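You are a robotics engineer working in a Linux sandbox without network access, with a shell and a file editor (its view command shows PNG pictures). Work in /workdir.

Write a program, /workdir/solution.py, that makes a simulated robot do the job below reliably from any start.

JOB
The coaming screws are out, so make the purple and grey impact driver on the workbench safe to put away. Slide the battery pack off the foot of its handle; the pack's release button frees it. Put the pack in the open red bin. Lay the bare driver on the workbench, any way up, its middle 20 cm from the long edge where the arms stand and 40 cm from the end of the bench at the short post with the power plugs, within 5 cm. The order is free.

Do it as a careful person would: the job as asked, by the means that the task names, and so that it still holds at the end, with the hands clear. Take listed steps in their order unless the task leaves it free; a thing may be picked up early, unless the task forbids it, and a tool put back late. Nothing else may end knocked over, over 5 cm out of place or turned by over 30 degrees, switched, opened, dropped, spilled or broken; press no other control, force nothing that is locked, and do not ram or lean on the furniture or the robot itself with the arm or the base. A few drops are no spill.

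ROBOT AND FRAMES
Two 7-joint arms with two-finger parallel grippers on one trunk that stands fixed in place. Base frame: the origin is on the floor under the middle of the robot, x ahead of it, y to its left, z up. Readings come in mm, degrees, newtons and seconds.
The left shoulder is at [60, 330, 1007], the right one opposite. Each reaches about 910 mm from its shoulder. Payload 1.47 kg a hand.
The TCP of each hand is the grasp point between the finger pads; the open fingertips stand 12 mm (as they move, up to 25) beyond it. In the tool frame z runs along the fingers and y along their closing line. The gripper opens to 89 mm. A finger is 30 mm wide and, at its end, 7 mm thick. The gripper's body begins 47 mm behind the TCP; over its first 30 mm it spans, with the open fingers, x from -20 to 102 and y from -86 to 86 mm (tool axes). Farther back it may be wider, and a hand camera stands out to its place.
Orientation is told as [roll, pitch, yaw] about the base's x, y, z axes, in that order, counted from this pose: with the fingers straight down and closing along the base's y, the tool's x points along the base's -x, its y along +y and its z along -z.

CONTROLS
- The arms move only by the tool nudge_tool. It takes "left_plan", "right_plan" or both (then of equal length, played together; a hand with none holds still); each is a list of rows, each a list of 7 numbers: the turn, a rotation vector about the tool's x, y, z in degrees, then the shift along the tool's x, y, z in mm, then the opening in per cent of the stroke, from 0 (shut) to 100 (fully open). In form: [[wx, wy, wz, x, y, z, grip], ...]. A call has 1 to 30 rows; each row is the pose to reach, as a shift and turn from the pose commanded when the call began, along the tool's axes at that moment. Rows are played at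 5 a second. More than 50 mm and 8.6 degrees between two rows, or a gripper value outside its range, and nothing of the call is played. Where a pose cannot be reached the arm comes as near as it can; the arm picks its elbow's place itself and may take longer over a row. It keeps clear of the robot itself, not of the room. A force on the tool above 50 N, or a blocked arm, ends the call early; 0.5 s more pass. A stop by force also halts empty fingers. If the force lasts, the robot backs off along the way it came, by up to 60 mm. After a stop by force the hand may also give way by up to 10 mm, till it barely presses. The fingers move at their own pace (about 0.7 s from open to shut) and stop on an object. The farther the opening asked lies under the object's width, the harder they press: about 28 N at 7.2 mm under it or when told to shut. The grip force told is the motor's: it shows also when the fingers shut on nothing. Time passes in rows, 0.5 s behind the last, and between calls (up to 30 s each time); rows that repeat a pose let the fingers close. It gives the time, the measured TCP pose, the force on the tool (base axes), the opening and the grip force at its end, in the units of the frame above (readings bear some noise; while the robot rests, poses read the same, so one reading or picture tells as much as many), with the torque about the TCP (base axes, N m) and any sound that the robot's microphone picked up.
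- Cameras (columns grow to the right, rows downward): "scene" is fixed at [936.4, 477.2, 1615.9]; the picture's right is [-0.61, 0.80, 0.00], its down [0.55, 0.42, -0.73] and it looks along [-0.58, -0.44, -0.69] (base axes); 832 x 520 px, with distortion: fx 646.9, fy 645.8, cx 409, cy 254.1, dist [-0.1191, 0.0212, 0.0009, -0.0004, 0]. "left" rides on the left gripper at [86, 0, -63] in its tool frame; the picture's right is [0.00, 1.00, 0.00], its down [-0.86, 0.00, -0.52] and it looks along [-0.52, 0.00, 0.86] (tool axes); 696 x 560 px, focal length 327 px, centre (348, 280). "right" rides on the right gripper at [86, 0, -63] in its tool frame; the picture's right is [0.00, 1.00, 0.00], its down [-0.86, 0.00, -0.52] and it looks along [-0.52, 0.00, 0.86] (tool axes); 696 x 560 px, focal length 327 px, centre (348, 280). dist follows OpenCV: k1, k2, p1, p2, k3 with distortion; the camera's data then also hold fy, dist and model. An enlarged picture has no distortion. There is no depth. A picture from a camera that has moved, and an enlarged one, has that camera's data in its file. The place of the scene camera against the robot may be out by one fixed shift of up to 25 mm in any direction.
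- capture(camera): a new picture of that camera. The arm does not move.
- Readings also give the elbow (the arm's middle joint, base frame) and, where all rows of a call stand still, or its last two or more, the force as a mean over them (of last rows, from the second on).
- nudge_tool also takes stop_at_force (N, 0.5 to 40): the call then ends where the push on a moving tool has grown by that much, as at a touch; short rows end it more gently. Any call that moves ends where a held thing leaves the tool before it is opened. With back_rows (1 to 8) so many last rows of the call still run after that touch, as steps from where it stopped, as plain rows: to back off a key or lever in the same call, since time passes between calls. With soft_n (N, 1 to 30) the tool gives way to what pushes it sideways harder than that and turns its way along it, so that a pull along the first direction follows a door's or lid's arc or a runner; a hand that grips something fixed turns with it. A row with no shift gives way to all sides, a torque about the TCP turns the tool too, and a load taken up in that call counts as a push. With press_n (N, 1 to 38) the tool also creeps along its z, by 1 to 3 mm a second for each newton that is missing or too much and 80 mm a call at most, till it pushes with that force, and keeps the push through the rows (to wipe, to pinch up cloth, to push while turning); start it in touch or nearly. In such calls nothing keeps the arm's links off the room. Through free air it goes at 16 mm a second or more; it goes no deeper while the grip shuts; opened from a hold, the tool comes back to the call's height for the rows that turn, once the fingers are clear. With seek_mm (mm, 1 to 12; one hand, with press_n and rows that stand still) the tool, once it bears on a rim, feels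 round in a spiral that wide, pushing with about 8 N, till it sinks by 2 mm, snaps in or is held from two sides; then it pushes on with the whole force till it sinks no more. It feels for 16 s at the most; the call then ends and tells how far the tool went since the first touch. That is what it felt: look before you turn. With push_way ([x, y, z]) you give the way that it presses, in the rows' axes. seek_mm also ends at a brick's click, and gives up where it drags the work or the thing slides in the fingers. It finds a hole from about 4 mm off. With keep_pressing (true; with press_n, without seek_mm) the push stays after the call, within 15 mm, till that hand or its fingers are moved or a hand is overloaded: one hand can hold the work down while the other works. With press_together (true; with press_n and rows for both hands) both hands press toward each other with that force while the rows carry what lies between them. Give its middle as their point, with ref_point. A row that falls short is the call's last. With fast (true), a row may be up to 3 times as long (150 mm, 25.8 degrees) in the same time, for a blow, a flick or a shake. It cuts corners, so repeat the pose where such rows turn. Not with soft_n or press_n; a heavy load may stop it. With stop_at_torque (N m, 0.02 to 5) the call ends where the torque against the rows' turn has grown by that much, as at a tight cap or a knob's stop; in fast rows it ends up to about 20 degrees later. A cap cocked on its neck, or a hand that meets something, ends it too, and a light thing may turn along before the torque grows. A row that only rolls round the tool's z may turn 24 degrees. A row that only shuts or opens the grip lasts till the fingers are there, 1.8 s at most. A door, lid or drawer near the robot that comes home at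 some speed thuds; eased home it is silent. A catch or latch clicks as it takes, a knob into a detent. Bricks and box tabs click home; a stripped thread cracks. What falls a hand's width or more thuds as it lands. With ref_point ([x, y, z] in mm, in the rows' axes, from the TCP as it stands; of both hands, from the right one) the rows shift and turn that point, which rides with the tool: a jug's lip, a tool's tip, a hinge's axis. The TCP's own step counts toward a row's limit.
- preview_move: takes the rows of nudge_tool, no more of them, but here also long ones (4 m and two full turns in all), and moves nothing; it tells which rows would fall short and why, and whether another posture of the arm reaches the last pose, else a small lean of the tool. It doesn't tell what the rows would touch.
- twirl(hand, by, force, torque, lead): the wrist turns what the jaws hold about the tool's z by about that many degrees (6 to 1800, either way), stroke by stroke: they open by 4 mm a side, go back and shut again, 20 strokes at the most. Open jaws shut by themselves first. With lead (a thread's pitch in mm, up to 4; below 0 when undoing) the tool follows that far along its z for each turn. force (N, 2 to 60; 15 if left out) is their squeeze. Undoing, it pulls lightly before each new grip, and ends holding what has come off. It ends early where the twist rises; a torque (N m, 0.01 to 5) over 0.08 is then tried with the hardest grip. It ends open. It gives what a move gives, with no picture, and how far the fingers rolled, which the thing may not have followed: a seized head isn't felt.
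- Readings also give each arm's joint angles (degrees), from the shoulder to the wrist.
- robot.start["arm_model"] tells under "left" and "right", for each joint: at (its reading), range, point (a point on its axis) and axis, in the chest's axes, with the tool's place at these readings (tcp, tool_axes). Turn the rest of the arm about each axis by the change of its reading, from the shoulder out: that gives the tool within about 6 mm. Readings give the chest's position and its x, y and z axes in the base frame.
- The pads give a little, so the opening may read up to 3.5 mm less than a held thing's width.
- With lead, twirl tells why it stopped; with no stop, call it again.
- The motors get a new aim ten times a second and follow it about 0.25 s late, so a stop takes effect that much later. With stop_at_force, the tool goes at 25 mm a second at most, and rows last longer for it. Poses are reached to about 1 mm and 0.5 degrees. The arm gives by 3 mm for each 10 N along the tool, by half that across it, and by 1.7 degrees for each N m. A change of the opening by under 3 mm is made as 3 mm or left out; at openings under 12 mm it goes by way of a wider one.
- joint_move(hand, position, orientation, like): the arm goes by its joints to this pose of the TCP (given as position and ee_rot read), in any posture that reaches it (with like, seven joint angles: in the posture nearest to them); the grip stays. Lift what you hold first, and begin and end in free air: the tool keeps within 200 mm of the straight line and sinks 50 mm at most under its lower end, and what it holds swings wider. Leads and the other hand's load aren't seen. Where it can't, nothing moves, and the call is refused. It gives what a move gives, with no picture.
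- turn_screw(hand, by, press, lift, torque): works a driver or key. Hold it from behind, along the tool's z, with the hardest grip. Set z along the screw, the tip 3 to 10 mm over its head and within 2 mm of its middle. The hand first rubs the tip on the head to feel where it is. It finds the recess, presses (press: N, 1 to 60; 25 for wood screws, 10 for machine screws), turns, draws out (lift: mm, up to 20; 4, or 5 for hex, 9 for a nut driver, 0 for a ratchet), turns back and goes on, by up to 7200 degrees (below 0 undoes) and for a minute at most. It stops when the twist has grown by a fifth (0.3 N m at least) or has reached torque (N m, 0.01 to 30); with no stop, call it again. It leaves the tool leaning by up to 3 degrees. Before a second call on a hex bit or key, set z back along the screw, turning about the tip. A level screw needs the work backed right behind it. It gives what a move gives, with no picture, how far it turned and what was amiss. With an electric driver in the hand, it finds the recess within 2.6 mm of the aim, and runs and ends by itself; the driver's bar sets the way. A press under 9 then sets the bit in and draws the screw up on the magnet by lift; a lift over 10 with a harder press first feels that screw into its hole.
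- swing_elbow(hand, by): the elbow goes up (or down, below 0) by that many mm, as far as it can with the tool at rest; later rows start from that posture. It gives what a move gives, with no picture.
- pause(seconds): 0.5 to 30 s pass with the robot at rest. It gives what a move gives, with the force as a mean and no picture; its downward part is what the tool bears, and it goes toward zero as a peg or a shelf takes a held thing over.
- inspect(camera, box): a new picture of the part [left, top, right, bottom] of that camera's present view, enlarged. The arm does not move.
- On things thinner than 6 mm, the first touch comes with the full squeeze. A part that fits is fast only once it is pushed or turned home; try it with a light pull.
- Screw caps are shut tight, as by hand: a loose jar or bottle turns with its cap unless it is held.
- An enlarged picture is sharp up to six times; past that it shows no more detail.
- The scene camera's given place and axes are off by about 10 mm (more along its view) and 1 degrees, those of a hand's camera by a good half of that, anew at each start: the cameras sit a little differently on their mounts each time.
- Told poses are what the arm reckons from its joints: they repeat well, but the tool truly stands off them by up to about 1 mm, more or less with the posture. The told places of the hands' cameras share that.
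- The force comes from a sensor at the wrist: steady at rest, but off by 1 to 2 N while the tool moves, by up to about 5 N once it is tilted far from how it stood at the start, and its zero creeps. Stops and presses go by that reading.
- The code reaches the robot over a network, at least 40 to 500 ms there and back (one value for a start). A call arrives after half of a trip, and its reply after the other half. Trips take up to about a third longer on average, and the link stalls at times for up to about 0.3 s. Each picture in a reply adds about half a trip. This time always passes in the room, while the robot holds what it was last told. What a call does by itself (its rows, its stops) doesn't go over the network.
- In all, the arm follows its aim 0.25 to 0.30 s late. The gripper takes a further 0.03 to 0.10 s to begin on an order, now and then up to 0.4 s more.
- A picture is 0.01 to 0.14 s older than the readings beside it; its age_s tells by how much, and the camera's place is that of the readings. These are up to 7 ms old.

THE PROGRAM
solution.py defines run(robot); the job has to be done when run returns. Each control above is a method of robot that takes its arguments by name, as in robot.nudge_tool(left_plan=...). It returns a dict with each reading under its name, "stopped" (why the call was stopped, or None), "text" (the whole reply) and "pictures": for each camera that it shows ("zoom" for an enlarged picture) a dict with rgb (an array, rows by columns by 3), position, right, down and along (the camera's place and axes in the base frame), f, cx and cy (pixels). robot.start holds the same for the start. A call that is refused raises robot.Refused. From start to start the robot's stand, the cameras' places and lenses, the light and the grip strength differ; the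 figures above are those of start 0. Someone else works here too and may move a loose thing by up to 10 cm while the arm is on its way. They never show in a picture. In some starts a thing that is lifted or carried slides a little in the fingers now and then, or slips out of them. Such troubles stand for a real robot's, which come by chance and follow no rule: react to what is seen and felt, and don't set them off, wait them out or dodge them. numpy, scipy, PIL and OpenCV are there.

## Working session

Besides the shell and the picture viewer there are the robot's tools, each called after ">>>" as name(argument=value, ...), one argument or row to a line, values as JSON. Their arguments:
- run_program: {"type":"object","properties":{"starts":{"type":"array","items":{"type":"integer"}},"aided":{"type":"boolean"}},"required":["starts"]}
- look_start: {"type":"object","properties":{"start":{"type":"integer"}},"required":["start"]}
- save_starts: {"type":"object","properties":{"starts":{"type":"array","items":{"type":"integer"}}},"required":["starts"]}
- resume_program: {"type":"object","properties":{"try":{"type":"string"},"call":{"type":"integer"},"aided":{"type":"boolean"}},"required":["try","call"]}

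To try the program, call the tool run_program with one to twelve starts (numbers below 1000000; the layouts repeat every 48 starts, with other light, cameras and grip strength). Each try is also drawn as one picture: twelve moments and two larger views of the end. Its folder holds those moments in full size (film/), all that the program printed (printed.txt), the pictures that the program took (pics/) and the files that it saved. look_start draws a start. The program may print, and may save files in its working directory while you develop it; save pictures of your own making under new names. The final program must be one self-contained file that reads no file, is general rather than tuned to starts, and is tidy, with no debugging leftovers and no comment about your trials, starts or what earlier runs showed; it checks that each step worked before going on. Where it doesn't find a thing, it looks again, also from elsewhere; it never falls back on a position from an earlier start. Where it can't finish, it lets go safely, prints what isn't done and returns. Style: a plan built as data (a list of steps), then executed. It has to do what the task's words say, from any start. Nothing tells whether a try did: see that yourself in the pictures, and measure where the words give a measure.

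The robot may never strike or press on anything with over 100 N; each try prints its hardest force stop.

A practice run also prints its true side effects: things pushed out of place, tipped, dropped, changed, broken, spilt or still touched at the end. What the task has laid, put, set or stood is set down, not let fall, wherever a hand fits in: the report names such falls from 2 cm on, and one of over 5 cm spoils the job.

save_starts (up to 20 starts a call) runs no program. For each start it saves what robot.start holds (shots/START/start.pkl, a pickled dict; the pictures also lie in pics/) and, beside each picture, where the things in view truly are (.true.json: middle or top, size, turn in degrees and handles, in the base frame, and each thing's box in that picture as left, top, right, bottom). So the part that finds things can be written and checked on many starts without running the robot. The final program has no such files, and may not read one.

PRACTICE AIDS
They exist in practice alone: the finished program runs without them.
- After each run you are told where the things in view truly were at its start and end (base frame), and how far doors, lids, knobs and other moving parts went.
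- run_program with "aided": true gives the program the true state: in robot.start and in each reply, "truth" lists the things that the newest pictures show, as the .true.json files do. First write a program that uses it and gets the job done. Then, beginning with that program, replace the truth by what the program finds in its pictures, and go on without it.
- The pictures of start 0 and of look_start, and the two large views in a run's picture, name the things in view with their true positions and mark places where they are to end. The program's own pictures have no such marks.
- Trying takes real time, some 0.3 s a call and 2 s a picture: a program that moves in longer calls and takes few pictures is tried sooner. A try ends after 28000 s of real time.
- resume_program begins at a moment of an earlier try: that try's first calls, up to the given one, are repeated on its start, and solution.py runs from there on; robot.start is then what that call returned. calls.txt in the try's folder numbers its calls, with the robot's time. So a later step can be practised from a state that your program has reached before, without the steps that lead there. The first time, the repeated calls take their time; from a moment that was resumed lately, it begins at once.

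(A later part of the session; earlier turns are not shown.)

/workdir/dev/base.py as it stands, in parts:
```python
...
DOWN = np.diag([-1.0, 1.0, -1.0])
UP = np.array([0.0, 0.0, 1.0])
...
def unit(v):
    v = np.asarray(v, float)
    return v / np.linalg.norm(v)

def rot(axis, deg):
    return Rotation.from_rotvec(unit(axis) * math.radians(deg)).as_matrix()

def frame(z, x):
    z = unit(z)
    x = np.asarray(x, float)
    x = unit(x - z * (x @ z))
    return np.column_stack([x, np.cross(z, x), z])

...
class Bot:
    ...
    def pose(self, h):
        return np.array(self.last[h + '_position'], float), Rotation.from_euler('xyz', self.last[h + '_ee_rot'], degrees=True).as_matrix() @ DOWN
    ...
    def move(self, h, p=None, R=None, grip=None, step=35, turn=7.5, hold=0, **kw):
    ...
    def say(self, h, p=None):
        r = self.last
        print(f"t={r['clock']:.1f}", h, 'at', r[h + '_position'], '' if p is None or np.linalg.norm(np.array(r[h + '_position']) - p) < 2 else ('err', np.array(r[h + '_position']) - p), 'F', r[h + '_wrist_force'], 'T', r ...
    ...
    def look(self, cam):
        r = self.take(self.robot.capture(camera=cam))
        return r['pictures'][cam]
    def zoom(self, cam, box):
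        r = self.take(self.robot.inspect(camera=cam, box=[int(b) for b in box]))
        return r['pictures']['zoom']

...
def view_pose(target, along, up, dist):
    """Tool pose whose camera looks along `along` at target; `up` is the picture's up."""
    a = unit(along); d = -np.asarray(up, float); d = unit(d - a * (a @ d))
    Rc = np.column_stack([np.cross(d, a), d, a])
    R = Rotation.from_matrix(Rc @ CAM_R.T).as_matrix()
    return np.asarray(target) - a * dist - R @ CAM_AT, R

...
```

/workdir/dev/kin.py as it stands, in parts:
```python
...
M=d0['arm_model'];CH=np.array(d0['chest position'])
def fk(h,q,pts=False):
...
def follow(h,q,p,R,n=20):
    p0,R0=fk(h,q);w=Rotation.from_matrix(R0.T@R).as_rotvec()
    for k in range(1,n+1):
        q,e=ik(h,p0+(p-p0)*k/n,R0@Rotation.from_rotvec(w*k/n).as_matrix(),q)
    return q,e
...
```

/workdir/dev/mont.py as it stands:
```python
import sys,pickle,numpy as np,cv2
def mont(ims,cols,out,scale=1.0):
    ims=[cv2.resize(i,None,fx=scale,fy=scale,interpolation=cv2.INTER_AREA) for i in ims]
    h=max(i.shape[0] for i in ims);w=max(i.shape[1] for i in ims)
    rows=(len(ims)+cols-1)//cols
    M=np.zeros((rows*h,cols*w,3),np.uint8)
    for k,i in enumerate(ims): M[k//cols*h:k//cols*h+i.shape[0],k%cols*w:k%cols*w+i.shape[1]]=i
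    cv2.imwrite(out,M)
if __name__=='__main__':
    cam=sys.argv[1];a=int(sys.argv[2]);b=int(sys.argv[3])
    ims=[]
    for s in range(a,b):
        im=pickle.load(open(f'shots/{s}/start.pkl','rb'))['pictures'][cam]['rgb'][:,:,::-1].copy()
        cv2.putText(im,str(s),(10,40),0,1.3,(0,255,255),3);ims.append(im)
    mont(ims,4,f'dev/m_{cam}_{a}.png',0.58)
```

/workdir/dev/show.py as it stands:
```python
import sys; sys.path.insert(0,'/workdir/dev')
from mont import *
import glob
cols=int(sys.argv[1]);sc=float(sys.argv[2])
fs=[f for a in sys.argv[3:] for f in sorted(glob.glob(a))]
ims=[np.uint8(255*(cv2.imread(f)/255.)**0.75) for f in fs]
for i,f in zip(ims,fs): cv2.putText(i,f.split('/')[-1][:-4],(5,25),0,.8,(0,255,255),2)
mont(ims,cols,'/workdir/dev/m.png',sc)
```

View /workdir/runs/012_start11/film.png

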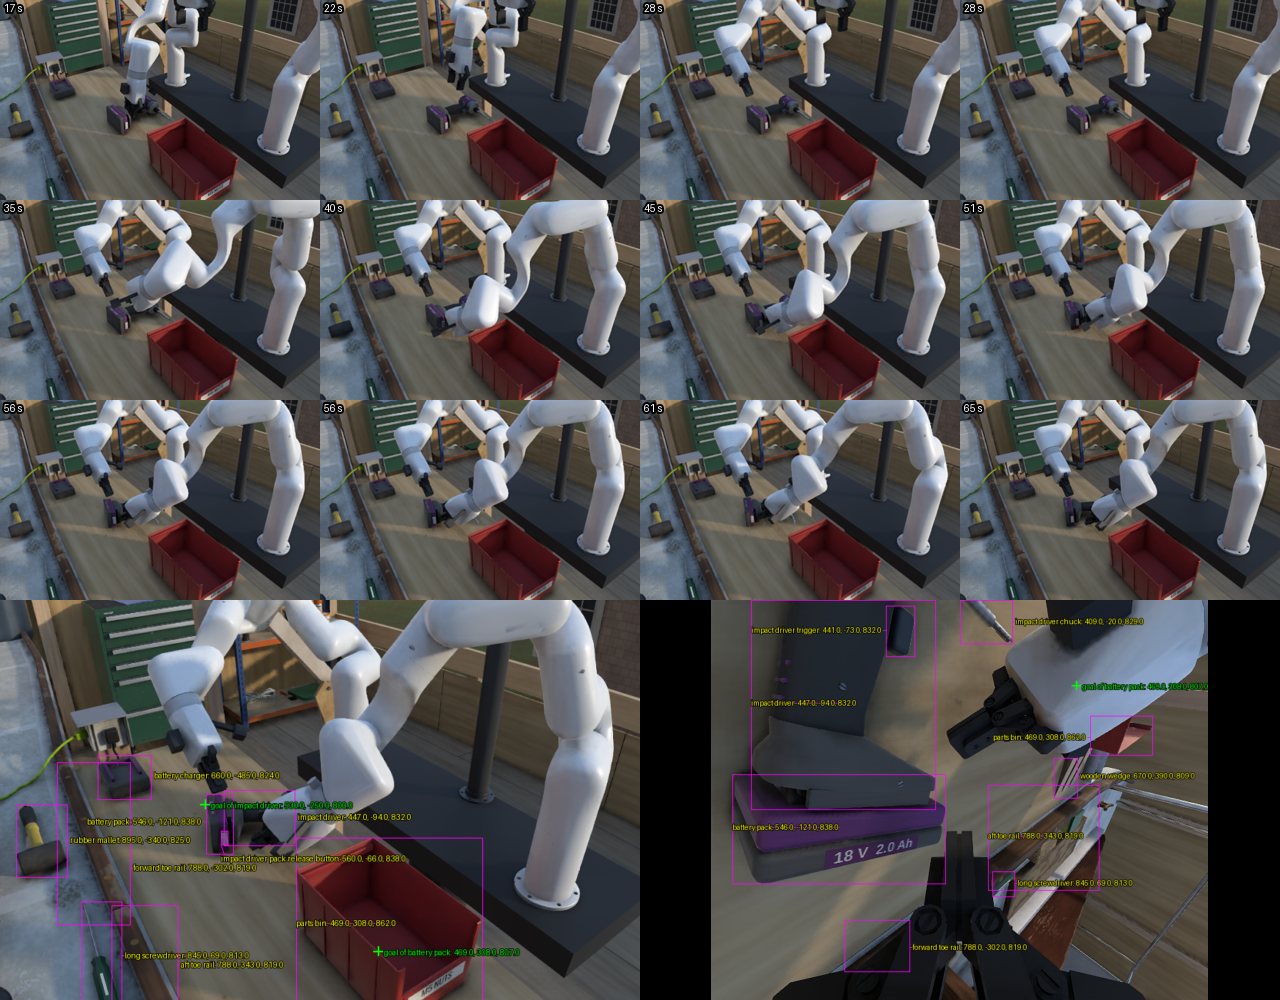

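```bash
cd /workdir; cat > dev/e5.py <<'E'
def tr(b, cam='left'):
    b.look(cam)
    D, P = b.truth['impact driver'], b.truth['battery pack']; a = math.radians(D['yaw'])
    print('    slide', round((np.array(P['centre']) - D['centre']) @ [math.cos(a), math.sin(a), 0] - 4.6, 1), P['centre'], P['yaw'], P['tilt'], b.truth['impact driver pack release button']['now'])
    a = math.radians(P['yaw']); u = np.array([math.cos(a), math.sin(a), 0])
    return np.array(P['centre']), u, np.cross(UP, u)
def run(robot):
    b = Bot(robot); b.grip = dict(left=100, right=0)
    P, u, v = tr(b, 'right')
    t = math.radians(35); s, c = math.sin(t), math.cos(t)
    RL = frame(-UP * c - u * s, -v)
    eL = (-12 * s + 44.5 * c) * u + (-12 * c - 44.5 * s) * UP
    B = P + 61.5 * u + 14 * v
    b.move('left', B + 15 * u - eL + 120 * UP, RL)
    b.move('left', B + 15 * u - eL, RL, step=20, hold=2)
    b.move('left', B - 22 * u - eL, RL, step=3, hold=2); b.say('right'); tr(b)
    piv = eL - 4.5 * v
    for k in range(10):
        p, R = b.pose('left')
        F = np.array(b.last['left_wrist_force']) @ u
        Q = rot(UP, 4)
        b.move('left', p + piv - Q @ piv - u * np.clip((30 - F) * 0.7, -6, 6), Q @ R, turn=1.2, hold=2); piv = Q @ piv
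        tr(b)
    b.move('left', b.pose('left')[0] + 50 * u, step=4, hold=2); tr(b)
E
cat dev/base.py dev/e5.py > solution.py
```

```text
(no output)
```

>>> resume_program(
  try="runs/011_start11",
  call=17,
  aided=true,
)

```text
start 11: the program ran to its end; ended at 63 s after 27 calls; force stops 0; side effects: battery is still touched; picture: runs/013_start11/film.png
truly, at the start (base frame, mm): impact driver middle [546.0, 17.0, 832.0], turned 44.0 degrees; battery pack middle [620.0, -53.0, 838.0], turned 44.0 degrees; parts bin middle [470.0, 300.0, 862.0], turned 180.0 degrees; staging bench top top [546.0, 30.0, 800.0], turned 90.0 degrees; impact driver direction switch middle [525.0, 34.0, 835.0], slid to -4.0 (shut -4.0, open 4.0); impact driver trigger middle [550.0, 39.0, 832.0], slid to -0.0 (shut 0.0, open 8.0); impact driver chuck middle [546.0, 100.0, 829.0], turned to -0.0 degrees (shut 0.0, open 360.0); impact driver pack release button middle [659.0, -11.0, 838.0], slid to -0.0 (shut 0.0, open 4.0)
truly, at the end (base frame, mm): impact driver middle [445.0, -79.0, 832.0], turned 100.0 degrees; battery pack middle [544.0, -54.0, 838.0], turned 100.0 degrees; parts bin middle [470.0, 300.0, 862.0], turned 180.0 degrees; staging bench top top [546.0, 30.0, 800.0], turned 90.0 degrees; impact driver pack release button middle [531.0, 2.0, 837.0], slid to -0.0 (shut 0.0, open 4.0); impact driver trigger middle [429.0, -64.0, 831.0], slid to -0.0 (shut 0.0, open 8.0); impact driver direction switch middle [418.0, -87.0, 834.0], slid to -3.9 (shut -4.0, open 4.0); impact driver chuck middle [375.0, -33.0, 827.0], turned to 0.0 degrees (shut 0.0, open 360.0); forward toe rail middle [788.0, -302.0, 819.0], turned 90.0 degrees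; long screwdriver middle [845.0, 69.0, 813.0], turned -92.0 degrees; rubber mallet middle [895.0, -340.0, 825.0], turned 93.0 degrees; battery charger middle [660.0, -485.0, 824.0], turned 90.0 degrees; wooden wedge middle [670.0, 390.0, 809.0], turned -180.0 degrees; aft toe rail middle [788.0, 343.0, 819.0], turned 90.0 degrees
truly, parts that move: impact driver direction switch slides from -4 (shut) to 4 (open) mm: -4 at the start, -4 to -3.9 on the way, -3.9 at the end; impact driver trigger slides from 0 (shut) to 8 (open) mm: -0 at the start, -0 to -0 on the way, -0 at the end; impact driver chuck turns from 0 (shut) to 360 (open) degrees: -0 at the start, -0 to -0 on the way, 0 at the end; impact driver pack release button slides from 0 (shut) to 4 (open) mm: -0 at the start, -0 to 4 on the way, -0 at the end
    slide 0.5 [541.0, -53.0, 838.0] 95.0 87 -0.0
t=34.6 left at [522.1, -7.0, 993.2]  F [-0.4, 0.7, 0.6] T [-0.03, -0.05, 0.03] gap 88.9 0.0  
t=36.9 left at [522.2, -8.4, 872.7]  F [-0.4, 0.4, 0.7] T [0.02, -0.05, 0.04] gap 88.9 0.0  
t=40.5 left at [529.3, -34.0, 871.9] ('err', array([ 3.11, 10.33, -1.45])) F [-3.3, 14.2, 2.9] T [0.55, 0.05, 0.17] gap 89.3 0.6  ['heard: click']
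t=40.5 right at [549.4, -133.9, 856.7]  F [-2.1, -13.0, 2.3] T [0.3, -0.11, -0.07] gap 0.0 22.7  ['heard: click']
    slide 1.0 [544.0, -58.0, 838.0] 94.0 87 4.0
t=42.4 left at [533.2, -36.2, 871.5] ('err', array([ 1.29,  3.84, -0.4 ])) F [-2.6, 17.8, 1.7] T [0.59, 0.06, 0.08] gap 89.3 0.9  
    slide 0.1 [545.0, -60.0, 838.0] 93.0 87 4.0
t=44.3 left at [537.5, -38.7, 871.4] ('err', array([ 1.69,  3.39, -0.1 ])) F [-1.6, 22.7, 2.0] T [0.73, 0.03, -0.03] gap 89.3 0.7  
    slide 0.8 [547.0, -63.0, 838.0] 93.0 87 4.0
t=46.2 left at [540.6, -40.8, 871.4] ('err', array([0.58, 2.72, 0.  ])) F [-2.3, 25.9, 2.2] T [0.84, 0.09, -0.1] gap 89.3 0.5  
    slide 1.8 [548.0, -65.0, 838.0] 93.0 87 4.0
t=48.1 left at [542.2, -42.5, 871.1]  F [-2.9, 26.9, 3.1] T [0.92, 0.15, -0.35] gap 89.3 0.8  
    slide -0.7 [549.0, -67.0, 838.0] 94.0 87 4.0
t=50.0 left at [543.5, -42.8, 870.8]  F [-6.3, 28.8, 5.0] T [1.01, 0.28, -0.52] gap 89.3 1.1  
    slide -0.5 [549.0, -68.0, 838.0] 95.0 87 3.2
t=51.9 left at [544.7, -42.8, 870.7]  F [-5.5, 28.6, 3.5] T [0.94, 0.24, -0.61] gap 89.3 0.7  
    slide 1.5 [550.0, -69.0, 838.0] 96.0 87 2.1
t=53.9 left at [546.3, -42.5, 869.4]  F [-7.9, 30.4, 4.5] T [1.09, 0.34, -0.69] gap 89.3 0.7  
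    slide 0.8 [550.0, -70.0, 838.0] 96.0 87 1.1
t=55.8 left at [547.4, -40.8, 869.3]  F [-7.2, 28.8, 4.2] T [1.01, 0.34, -0.75] gap 89.3 0.7  
    slide 1.7 [550.0, -70.0, 838.0] 96.0 87 -0.0
t=57.7 left at [548.9, -39.6, 868.8]  F [-9.6, 30.7, 4.6] T [1.02, 0.45, -0.87] gap 89.3 0.6  
    slide 1.7 [550.0, -71.0, 838.0] 97.0 86 -0.0
t=59.6 left at [549.8, -37.7, 868.2]  F [-9.9, 30.6, 3.1] T [0.97, 0.44, -0.92] gap 89.3 1.2  
    slide 1.7 [550.0, -71.0, 838.0] 97.0 86 -0.0
t=63.4 left at [543.1, -11.1, 871.3] ('err', array([ -2.34, -23.21,   3.1 ])) F [-0.1, 0.4, 0.3] T [-0.02, 0.01, -0.02] gap 88.9 0.0  
    slide 2.8 [544.0, -54.0, 838.0] 100.0 86 -0.0
```

```bash
cd /workdir; cat runs/013_start11/calls.txt | tr '\n' ';'; cat > dev/e6.py <<'E'
def run(robot):
    b = Bot(robot); b.grip = dict(left=100, right=0)
    P = np.array([544, -54, 838.]); a = math.radians(100); u = np.array([math.cos(a), math.sin(a), 0]); v = np.cross(UP, u)
    b.move('left', b.pose('left')[0] + [0, 20, 100]); b.move('left', [500, 200, 1100])
    b.move('right', b.pose('right')[0] + [0, -10, 0]); b.move('right', b.pose('right')[0] + [0, 0, 100], grip=100)
    p, R = view_pose(P + 20 * v, -UP, v, 190); b.move('right', p, R, hold=2); b.zoom('right', [218, 170, 478, 390])
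E
cat dev/base.py dev/e6.py > solution.py
```

```text
1 2.8 s nudge_tool;2 4.8 s nudge_tool;3 7.1 s nudge_tool;4 7.1 s capture;5 10.6 s nudge_tool;6 10.6 s capture;7 14.1 s nudge_tool;8 14.2 s capture;9 16.6 s nudge_tool;10 16.7 s capture;11 20.0 s nudge_tool;12 22.0 s nudge_tool;13 22.0 s capture;14 24.9 s nudge_tool;15 26.7 s nudge_tool;16 28.1 s nudge_tool;17 31.9 s nudge_tool;18 31.9 s capture;19 34.6 s nudge_tool;20 36.9 s nudge_tool;21 40.5 s nudge_tool;22 40.5 s capture;23 42.4 s nudge_tool;24 42.4 s capture;25 44.3 s nudge_tool;26 44.3 s capture;27 46.2 s nudge_tool;28 46.2 s capture;29 48.1 s nudge_tool;30 48.2 s capture;31 50.0 s nudge_tool;32 50.1 s capture;33 51.9 s nudge_tool;34 52.0 s capture;35 53.9 s nudge_tool;36 53.9 s capture;37 55.8 s nudge_tool;38 55.9 s capture;39 57.7 s nudge_tool;40 57.8 s capture;41 59.6 s nudge_tool;42 59.7 s capture;43 63.4 s nudge_tool;44 63.4 s capture;
```

>>> resume_program(
  try="runs/013_start11",
  call=43,
)

```text
start 11: the program ran to its end; ended at 71 s after 6 calls; force stops 0; side effects: none; picture: runs/014_start11/film.png
truly, at the start (base frame, mm): impact driver middle [546.0, 17.0, 832.0], turned 44.0 degrees; battery pack middle [620.0, -53.0, 838.0], turned 44.0 degrees; parts bin middle [470.0, 300.0, 862.0], turned 180.0 degrees; staging bench top top [546.0, 30.0, 800.0], turned 90.0 degrees; impact driver direction switch middle [525.0, 34.0, 835.0], slid to -4.0 (shut -4.0, open 4.0); impact driver trigger middle [550.0, 39.0, 832.0], slid to -0.0 (shut 0.0, open 8.0); impact driver chuck middle [546.0, 100.0, 829.0], turned to -0.0 degrees (shut 0.0, open 360.0); impact driver pack release button middle [659.0, -11.0, 838.0], slid to -0.0 (shut 0.0, open 4.0)
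truly, at the end (base frame, mm): impact driver middle [444.0, -77.0, 832.0], turned 102.0 degrees; battery pack middle [543.0, -49.0, 838.0], turned 102.0 degrees; parts bin middle [470.0, 300.0, 862.0], turned 180.0 degrees; staging bench top top [546.0, 30.0, 800.0], turned 90.0 degrees; impact driver pack release button middle [528.0, 6.0, 837.0], slid to -0.0 (shut 0.0, open 4.0); impact driver trigger middle [428.0, -62.0, 831.0], slid to -0.0 (shut 0.0, open 8.0); impact driver direction switch middle [418.0, -85.0, 834.0], slid to -3.9 (shut -4.0, open 4.0); impact driver chuck middle [374.0, -33.0, 827.0], turned to 0.0 degrees (shut 0.0, open 360.0); forward toe rail middle [788.0, -302.0, 819.0], turned 90.0 degrees; long screwdriver middle [845.0, 69.0, 813.0], turned -92.0 degrees; wooden wedge middle [670.0, 390.0, 809.0], turned -180.0 degrees; rubber mallet middle [895.0, -340.0, 825.0], turned 93.0 degrees; wooden wedge middle [670.0, 436.0, 809.0], turned -180.0 degrees; aft toe rail middle [788.0, 343.0, 819.0], turned 90.0 degrees; wooden wedge middle [670.0, 482.0, 809.0], turned -180.0 degrees; battery charger middle [660.0, -485.0, 824.0], turned 90.0 degrees
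truly, parts that move: impact driver direction switch slides from -4 (shut) to 4 (open) mm: -4 at the start, -4 to -3.9 on the way, -3.9 at the end; impact driver trigger slides from 0 (shut) to 8 (open) mm: -0 at the start, -0 to -0 on the way, -0 at the end; impact driver chuck turns from 0 (shut) to 360 (open) degrees: -0 at the start, -0 to -0 on the way, 0 at the end; impact driver pack release button slides from 0 (shut) to 4 (open) mm: -0 at the start, -0 to 4 on the way, -0 at the end
t=64.5 left at [542.4, 9.4, 970.9]  F [0.2, 0.1, 0.3] T [0.0, 0.04, -0.03] gap 88.9 0.0  
t=66.6 left at [499.4, 200.8, 1099.5]  F [0.0, 0.7, 0.1] T [-0.07, 0.01, -0.05] gap 88.9 0.0  
t=67.5 right at [547.8, -138.4, 857.1]  F [-0.8, -3.2, 1.1] T [0.34, -0.11, -0.07] gap 0.0 22.8  
t=68.8 right at [548.1, -138.5, 957.3]  F [-0.5, -3.5, 1.3] T [0.34, -0.09, -0.06] gap 88.9 0.1  
t=70.7 right at [562.4, -62.4, 932.3] ('err', array([ -2.32, -12.05,   2.69])) F [-1.3, -1.7, -0.3] T [0.2, -0.19, -0.13] gap 88.9 0.1
```

```bash
cd /workdir; python3 dev/show.py 2 1 runs/006_start11/pics/008_zoom.png 'runs/014_start11/pics/*zoom.png'
```

```text
(no output)
```

View /workdir/dev/m.png

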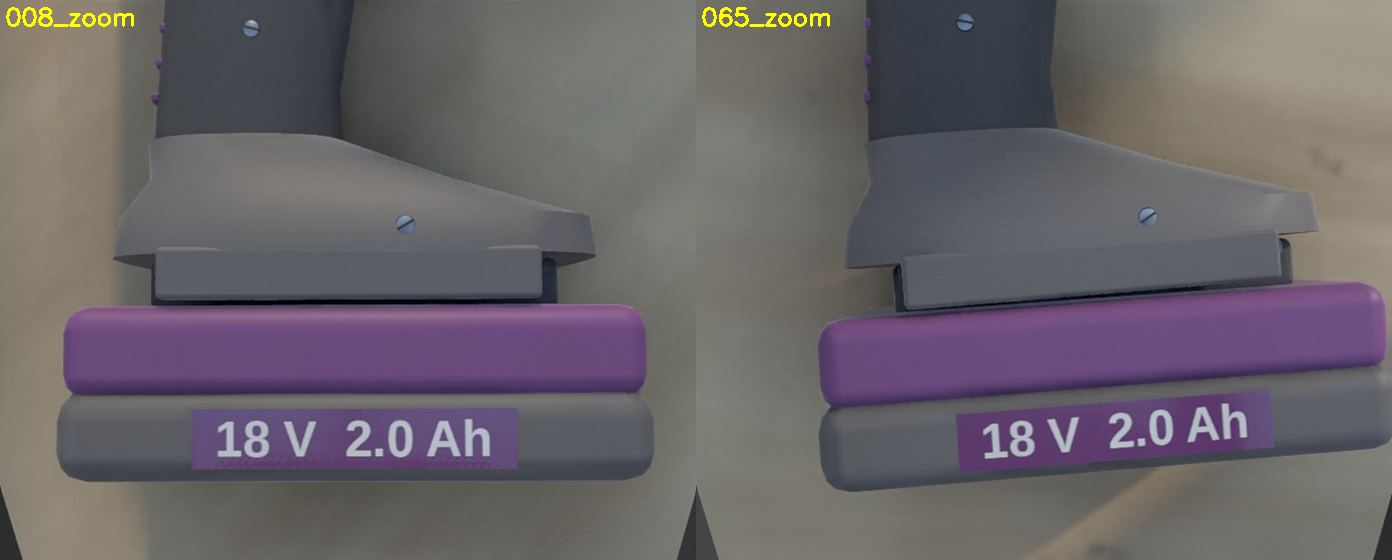

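```bash
cd /workdir; cat > dev/e7.py <<'E'
def tr(b, cam='left'):
    b.look(cam)
    D, P = b.truth['impact driver'], b.truth['battery pack']; a = math.radians(D['yaw'])
    print('    slide', round((np.array(P['centre']) - D['centre']) @ [math.cos(a), math.sin(a), 0] - 4.6, 1), P['centre'], P['yaw'], P['tilt'], b.truth['impact driver pack release button']['now'], b.last['left_ee_rot'])
    a = math.radians(P['yaw']); u = np.array([math.cos(a), math.sin(a), 0])
    return np.array(P['centre']), u, np.cross(UP, u)
def run(robot):
    b = Bot(robot); b.grip = dict(left=100, right=0)
    a = math.radians(95); u = np.array([math.cos(a), math.sin(a), 0]); v = np.cross(UP, u)
    t = math.radians(35); s, c = math.sin(t), math.cos(t)
    eL = (-12 * s + 44.5 * c) * u + (-12 * c - 44.5 * s) * UP
    piv = rot(UP, 12) @ (eL - 4.5 * v)
    for k in range(11):
        p, R = b.pose('left')
        F = np.array(b.last['left_wrist_force']) @ u
        Q = rot(UP, 3.5 if k > 1 else 0.01)
        b.move('left', p + piv - Q @ piv - u * np.clip((42 - F) * 0.9, -6, 8), Q @ R, step=3, turn=1.2, hold=2); piv = Q @ piv
        tr(b)
    b.move('left', b.pose('left')[0] + 60 * u, step=4, hold=2); tr(b)
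E
cat dev/base.py dev/e7.py > solution.py
```

```text
(no output)
```

>>> resume_program(
  try="runs/013_start11",
  call=27,
  aided=true,
)

```text
start 11: the program ran to its end; ended at 69 s after 24 calls; force stops 1, the hardest at 50 N; side effects: none; picture: runs/015_start11/film.png
truly, at the start (base frame, mm): impact driver middle [546.0, 17.0, 832.0], turned 44.0 degrees; battery pack middle [620.0, -53.0, 838.0], turned 44.0 degrees; parts bin middle [470.0, 300.0, 862.0], turned 180.0 degrees; staging bench top top [546.0, 30.0, 800.0], turned 90.0 degrees; impact driver direction switch middle [525.0, 34.0, 835.0], slid to -4.0 (shut -4.0, open 4.0); impact driver trigger middle [550.0, 39.0, 832.0], slid to -0.0 (shut 0.0, open 8.0); impact driver chuck middle [546.0, 100.0, 829.0], turned to -0.0 degrees (shut 0.0, open 360.0); impact driver pack release button middle [659.0, -11.0, 838.0], slid to -0.0 (shut 0.0, open 4.0)
truly, at the end (base frame, mm): impact driver middle [452.0, -107.0, 831.0], turned 93.0 degrees; battery pack middle [555.0, -73.0, 838.0], turned 95.0 degrees; parts bin middle [470.0, 300.0, 862.0], turned 180.0 degrees; staging bench top top [546.0, 30.0, 800.0], turned 90.0 degrees; impact driver pack release button middle [546.0, -16.0, 837.0], slid to -0.0 (shut 0.0, open 4.0); impact driver trigger middle [439.0, -89.0, 831.0], slid to -0.0 (shut 0.0, open 8.0); impact driver direction switch middle [425.0, -111.0, 834.0], slid to -3.9 (shut -4.0, open 4.0); impact driver chuck middle [390.0, -52.0, 828.0], turned to 0.0 degrees (shut 0.0, open 360.0); forward toe rail middle [788.0, -302.0, 819.0], turned 90.0 degrees; long screwdriver middle [845.0, 69.0, 813.0], turned -92.0 degrees; rubber mallet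 middle [895.0, -340.0, 825.0], turned 93.0 degrees; battery charger middle [660.0, -485.0, 824.0], turned 90.0 degrees; wooden wedge middle [670.0, 390.0, 809.0], turned -180.0 degrees; aft toe rail middle [788.0, 343.0, 819.0], turned 90.0 degrees; wooden wedge middle [670.0, 436.0, 809.0], turned -180.0 degrees
truly, parts that move: impact driver direction switch slides from -4 (shut) to 4 (open) mm: -4 at the start, -4 to -3.9 on the way, -3.9 at the end; impact driver trigger slides from 0 (shut) to 8 (open) mm: -0 at the start, -0 to -0 on the way, -0 at the end; impact driver chuck turns from 0 (shut) to 360 (open) degrees: -0 at the start, -0 to -0 on the way, 0 at the end; impact driver pack release button slides from 0 (shut) to 4 (open) mm: -0 at the start, -0 to 4 on the way, -0 at the end
t=47.8 left at [542.4, -44.7, 871.2] ('err', array([ 1.2 ,  4.17, -0.3 ])) F [-3.2, 30.5, 3.9] T [1.1, 0.12, -0.09] gap 89.3 0.4  
    slide -1.0 [550.0, -69.0, 838.0] 93.0 87 4.0 [32.4, 0.1, -161.6]
t=49.5 left at [544.1, -48.5, 870.8] ('err', array([ 1.  ,  4.17, -0.4 ])) F [-4.6, 36.4, 3.6] T [1.18, 0.16, -0.1] gap 89.3 0.5  
    slide 0.1 [551.0, -72.0, 838.0] 93.0 87 4.0 [31.9, 0.2, -161.4]
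t=51.2 left at [545.6, -51.1, 870.3] ('err', array([-0.72,  1.86, -0.5 ])) F [-5.6, 39.0, 3.7] T [1.29, 0.25, -0.37] gap 89.3 0.5  
    slide 1.3 [553.0, -74.0, 838.0] 95.0 87 4.0 [31.3, 0.1, -158.2]
t=53.0 left at [546.5, -53.1, 870.2]  F [-8.3, 39.7, 5.4] T [1.43, 0.36, -0.64] gap 89.3 1.0  
    slide 0.8 [553.0, -76.0, 838.0] 96.0 87 4.0 [31.3, 0.0, -155.3]
t=54.7 left at [546.9, -54.1, 869.2]  F [-9.6, 40.3, 5.0] T [1.39, 0.35, -0.75] gap 89.3 0.7  
    slide 1.1 [553.0, -78.0, 838.0] 98.0 86 3.8 [31.1, -0.2, -152.0]
t=56.4 left at [548.2, -54.7, 868.6]  F [-10.2, 38.8, 4.3] T [1.35, 0.44, -0.34] gap 89.3 1.2  ['heard: pop']
    slide 4.1 [553.0, -79.0, 838.0] 98.0 86 3.9 [31.0, -0.1, -147.6]
t=58.1 left at [550.1, -54.3, 868.7]  F [-10.6, 40.8, 5.2] T [1.4, 0.48, -0.42] gap 89.3 0.2  
    slide 4.8 [554.0, -79.0, 838.0] 98.0 86 3.8 [31.1, 0.1, -144.2]
t=59.9 left at [552.0, -53.8, 868.5]  F [-10.8, 40.8, 4.9] T [1.4, 0.46, -0.51] gap 89.3 1.0  
    slide 7.6 [554.0, -79.0, 838.0] 99.0 86 3.7 [31.0, -0.1, -140.9]
t=61.6 left at [552.9, -53.2, 868.6]  F [-10.5, 40.6, 4.6] T [1.34, 0.44, -0.55] gap 89.3 1.5  
    slide 7.6 [554.0, -79.0, 838.0] 98.0 86 3.5 [31.1, 0.0, -137.8]
t=63.4 left at [553.0, -54.6, 867.3] ('err', array([-1.45, -1.86, -1.3 ])) F [-12.3, 39.4, 3.9] T [1.3, 0.52, -0.45] gap 89.3 0.7  
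    slide 10.3 [554.0, -80.0, 838.0] 98.0 86 3.3 [30.6, -0.3, -133.8]
t=64.6 left at [551.8, -56.8, 866.1] ('err', array([-2.77, -1.82, -1.2 ])) F [0.8, 0.2, 0.2] T [-0.01, 0.11, -0.05] gap 88.9 0.0 stopped in row 3 (right hand): the force on the tool passed  
    slide 24.0 [555.0, -73.0, 838.0] 95.0 86 -0.0 [30.5, -0.4, -132.8]
t=68.9 left at [546.4, 3.4, 866.6]  F [0.1, 0.2, 0.1] T [0.0, 0.01, -0.01] gap 88.9 0.1  
    slide 24.0 [555.0, -73.0, 838.0] 95.0 86 -0.0 [30.9, -0.5, -132.6]
```

```bash
cd /workdir
cat > dev/cap.py <<'E'
import sys; sys.path.insert(0,'/workdir/dev')
from kin import *
def segd(a,b,c,d):
    s=np.linspace(0,1,15)[:,None]; A=a+(b-a)*s;B=c+(d-c)*s
    return np.linalg.norm(A[:,None]-B[None],axis=2).min()
def caps(h,q,gap=45):
    P,T,ax,pp=fk(h,q,True); x,y,z=T.T
    w=51+0.4*gap
    return [('fore',pp[3],pp[4],50),('j56',pp[4],P-247*z,48),('wrist',P-247*z,P-150*z,45),('body',P-100*z+25*y,P-100*z-25*y,37),('kn',P-62*z+(w-15)*y,P-62*z-(w-15)*y,18),('cam',P-65*z+40*x,P-65*z+85*x,22)]
def clear(ql,qr,gl,gr):
    return min((round(segd(a[1],a[2],b[1],b[2])-a[3]-b[3]),a[0],b[0]) for a in caps('left',ql,gl) for b in caps('right',qr,gr))
def go(h,p,R,yaw):
    q=M[h]['at']
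    for k in (0.33,0.66,1): q,e=follow(h,q,np.array([480,150 if h=='left' else -150,1050.]),rot(UP,yaw*k)@DOWN,6)
    q,e=follow(h,q,p,R,10); return q,e
if __name__=='__main__':
  for ang in (-90,-110,-130):
   for P in ([500,-60,838.],[520,-100,838.]):
    P=np.array(P);u=rot(UP,ang)[:,0];v=np.cross(UP,u);print(ang,P)
    zl=unit(-UP+0.58*u+0.4*v);RL=frame(zl,-v)
    ql,e=go('left',P-66*u-6*v+5*UP-25*zl,RL,ang+90);print(' back',ql.round(),round(e))
    for th in (10,35):
        Q=rot(UP,th);t=np.radians(40);s,c=np.sin(t),np.cos(t)
        R=Q@frame(-UP*c-u*s,v);eL=(-12*s+44.5*c)*u+(-12*c-44.5*s)*UP
        qr,e=go('right',P+58*u+9.5*v-Q@(eL-7*v),R,ang-90+th);print(' rock',qr.round(),round(e),clear(ql,qr,0,89))
    qr,e=go('right',P-22*u+78*v,frame(-UP,v),ang-90);print(' handle',qr.round(),round(e),clear(ql,qr,0,65))
    for s in (50,100):
        q2,e=follow('left',ql,P+(s-66)*u-6*v+5*UP-25*zl,RL);print(' push',q2.round(),round(e),clear(q2,qr,0,45))
E
python3 dev/cap.py
```

```text
-90 [500. -60. 838.]
 back [ -22.   15.   60.  140.   31.   -2. -173.] 0
 rock [ 45.  18. -34. 119.  60.  62. -35.] 0 (73, 'kn', 'kn')
 rock [ 41.  27. -33. 106.  50.  80. -48.] 0 (70, 'kn', 'kn')
 handle [ 50.  34. -25.  95.  17.  55.  19.] 0 (61, 'kn', 'body')
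 push [   2.   16.   40.  135.   26.   -2. -163.] 0 (50, 'body', 'wrist')
 push [  22.   19.   24.  128.   21.   -1. -153.] 0 (31, 'wrist', 'fore')
-90 [ 520. -100.  838.]
 back [   5.   17.   36.  132.   35.    1. -173.] 0
 rock [ 40.  20. -35. 116.  58.  67. -38.] 0 (73, 'kn', 'kn')
 rock [ 37.  29. -34. 102.  49.  84. -52.] 0 (70, 'kn', 'kn')
 handle [ 47.  34. -26.  95.  18.  55.  14.] 0 (61, 'kn', 'body')
 push [  22.   20.   23.  126.   28.    1. -162.] 0 (50, 'body', 'wrist')
 push [  36.   24.   12.  119.   23.    3. -152.] 0 (24, 'wrist', 'fore')
-110 [500. -60. 838.]
 back [ 144.  -31. -114.  131.   -1.   13. -173.] 0
 rock [ 54.   8. -36. 132.  68.  43. -25.] 0 (73, 'kn', 'kn')
 rock [ 47.  16. -35. 121.  57.  64. -38.] 0 (70, 'kn', 'kn')
 handle [ 48.  32. -25.  98.  16.  53.  37.] 0 (61, 'kn', 'body')
 push [ 155.  -30. -119.  130.   -1.   10. -168.] 0 (50, 'body', 'wrist')
 push [ 167.  -29. -125.  127.   -1.    8. -162.] 0 (48, 'body', 'wrist')
-110 [ 520. -100.  838.]
 back [ -22.   32.   56.  123.    1.   14. -172.] 0
 rock [ 49.  10. -39. 130.  66.  48. -28.] 0 (73, 'kn', 'kn')
 rock [ 42.  19. -37. 118.  56.  69. -41.] 0 (70, 'kn', 'kn')
 handle [ 44.  33. -26.  98.  17.  54.  32.] 0 (61, 'kn', 'body')
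 push [ -12.   32.   51.  121.    1.   12. -166.] 0 (50, 'body', 'wrist')
 push [  -1.   32.   45.  118.   -0.   10. -160.] 0 (45, 'wrist', 'fore')
-130 [500. -60. 838.]
 back [ 141.  -57. -106.  113.  -33.   38. -171.] 0
 rock [ 69.   2. -42. 140.  82.  22. -17.] 0 (73, 'kn', 'kn')
 rock [ 56.   6. -37. 134.  66.  44. -27.] 0 (70, 'kn', 'kn')
 handle [ 46.  29. -24. 103.  15.  51.  55.] 0 (61, 'kn', 'body')
 push [ 145.  -55. -107.  117.  -34.   33. -166.] 0 (50, 'body', 'wrist')
 push [ 150.  -52. -108.  119.  -35.   28. -160.] 0 (48, 'body', 'wrist')
-130 [ 520. -100.  838.]
 back [ 150.  -59. -109.  105.  -33.   39. -170.] 0
 rock [ 64.   2. -44. 139.  78.  27. -19.] 0 (73, 'kn', 'kn')
 rock [ 51.   8. -40. 132.  64.  50. -30.] 0 (70, 'kn', 'kn')
 handle [ 43.  30. -26. 102.  16.  52.  50.] 0 (61, 'kn', 'body')
 push [ 154.  -57. -110.  108.  -34.   34. -165.] 0 (50, 'body', 'wrist')
 push [ 159.  -55. -112.  110.  -35.   31. -159.] 0 (48, 'body', 'wrist')
```

```bash
cd /workdir; ls; ls dev; cat dev/base.py
```

```text
dev
pics
runs
shots
solution.py
start0
base.py
cams.py
cap.py
e1.py
e2.py
e3.py
e4.py
e5.py
e6.py
e7.py
kin.py
m.png
m_right_0.png
m_scene_0.png
meas.py
mont.py
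show.py
tab.py
import math
import numpy as np
import cv2
from scipy.spatial.transform import Rotation

np.set_printoptions(precision=2, suppress=True, linewidth=200)
DOWN = np.diag([-1.0, 1.0, -1.0])
UP = np.array([0.0, 0.0, 1.0])
STROKE = 89.0

def unit(v):
    v = np.asarray(v, float)
    return v / np.linalg.norm(v)

def rot(axis, deg):
    return Rotation.from_rotvec(unit(axis) * math.radians(deg)).as_matrix()

def frame(z, x):
    z = unit(z)
    x = np.asarray(x, float)
    x = unit(x - z * (x @ z))
    return np.column_stack([x, np.cross(z, x), z])

def euler(R):
    return Rotation.from_matrix(R @ DOWN).as_euler('xyz', degrees=True)

class Bot:
    def __init__(self, robot):
        self.robot = robot
        self.last = robot.start
        self.grip = {h: min(100, robot.start[h + '_finger_gap'] / STROKE * 100) for h in ('left', 'right')}
        self.truth = {}
        self.take(robot.start)
    def take(self, r):
        if 'left_position' in r:
            self.last = r
        t = r.get('truth')
        if t:
            for x in (t['things'] if isinstance(t, dict) else t):
                self.truth[x['name']] = x
        return r
    def pose(self, h):
        return np.array(self.last[h + '_position'], float), Rotation.from_euler('xyz', self.last[h + '_ee_rot'], degrees=True).as_matrix() @ DOWN
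    def rows(self, h, p, R, n, grip):
        p0, R0 = self.pose(h)
        w = Rotation.from_matrix(R0.T @ R).as_rotvec(degrees=True)
        d = R0.T @ (np.asarray(p, float) - p0)
        return [[*map(float, w * k / n), *map(float, d * k / n), float(grip)] for k in range(1, n + 1)]
    def move(self, h, p=None, R=None, grip=None, step=35, turn=7.5, hold=0, **kw):
        if grip is not None:
            self.grip[h] = grip
        p0, R0 = self.pose(h)
        p = p0 if p is None else np.asarray(p, float)
        R = R0 if R is None else R
        while True:
            p0, R0 = self.pose(h)
            ang = np.degrees(Rotation.from_matrix(R0.T @ R).magnitude())
            n = max(1, math.ceil(max(np.linalg.norm(p - p0) / step, ang / turn)))
            rows = self.rows(h, p, R, n, self.grip[h])
            rows += [rows[-1]] * hold
            r = self.take(self.robot.nudge_tool(**{h + '_plan': rows[:30]}, **kw))
            if len(rows) <= 30 or r['stopped']:
                break
        self.say(h, p)
        return r
    def say(self, h, p=None):
        r = self.last
        print(f"t={r['clock']:.1f}", h, 'at', r[h + '_position'], '' if p is None or np.linalg.norm(np.array(r[h + '_position']) - p) < 2 else ('err', np.array(r[h + '_position']) - p), 'F', r[h + '_wrist_force'], 'T', r[h + '_torque'], 'gap', r[h + '_finger_gap'], r[h + '_grip_force'], (r['stopped'] or '')[:60], [l for l in r['text'].split('\n') if 'sound' in l or 'heard' in l] or '')
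    def jmove(self, h, p, R, like=None):
        kw = {} if like is None else {'like': [float(x) for x in like]}
        r = self.take(self.robot.joint_move(hand=h, position=[float(x) for x in p], orientation=[float(x) for x in euler(R)], **kw))
        self.say(h, p)
        return r
    def look(self, cam):
        r = self.take(self.robot.capture(camera=cam))
        return r['pictures'][cam]
    def zoom(self, cam, box):
        r = self.take(self.robot.inspect(camera=cam, box=[int(b) for b in box]))
        return r['pictures']['zoom']

CAM_AT = np.array([86.0, 0, -63])
CAM_R = np.array([[0, 1.0, 0], [-0.856, 0, -0.517], [-0.517, 0, 0.856]]).T

def view_pose(target, along, up, dist):
    """Tool pose whose camera looks along `along` at target; `up` is the picture's up."""
    a = unit(along); d = -np.asarray(up, float); d = unit(d - a * (a @ d))
    Rc = np.column_stack([np.cross(d, a), d, a])
    R = Rotation.from_matrix(Rc @ CAM_R.T).as_matrix()
    return np.asarray(target) - a * dist - R @ CAM_AT, R

def project(pic, P):
    d = np.asarray(P, float) - pic['position']
    z = d @ pic['along']
    x, y = d @ pic['right'] / z, d @ pic['down'] / z
    if 'dist' in pic:
        k1, k2, p1, p2, k3 = pic['dist']
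        r2 = x * x + y * y
        g = 1 + k1 * r2 + k2 * r2 ** 2 + k3 * r2 ** 3
        x, y = x * g + 2 * p1 * x * y + p2 * (r2 + 2 * x * x), y * g + p1 * (r2 + 2 * y * y) + 2 * p2 * x * y
    return np.stack([pic['cx'] + pic['f'] * x, pic['cy'] + pic.get('fy', pic['f']) * y], -1)
```

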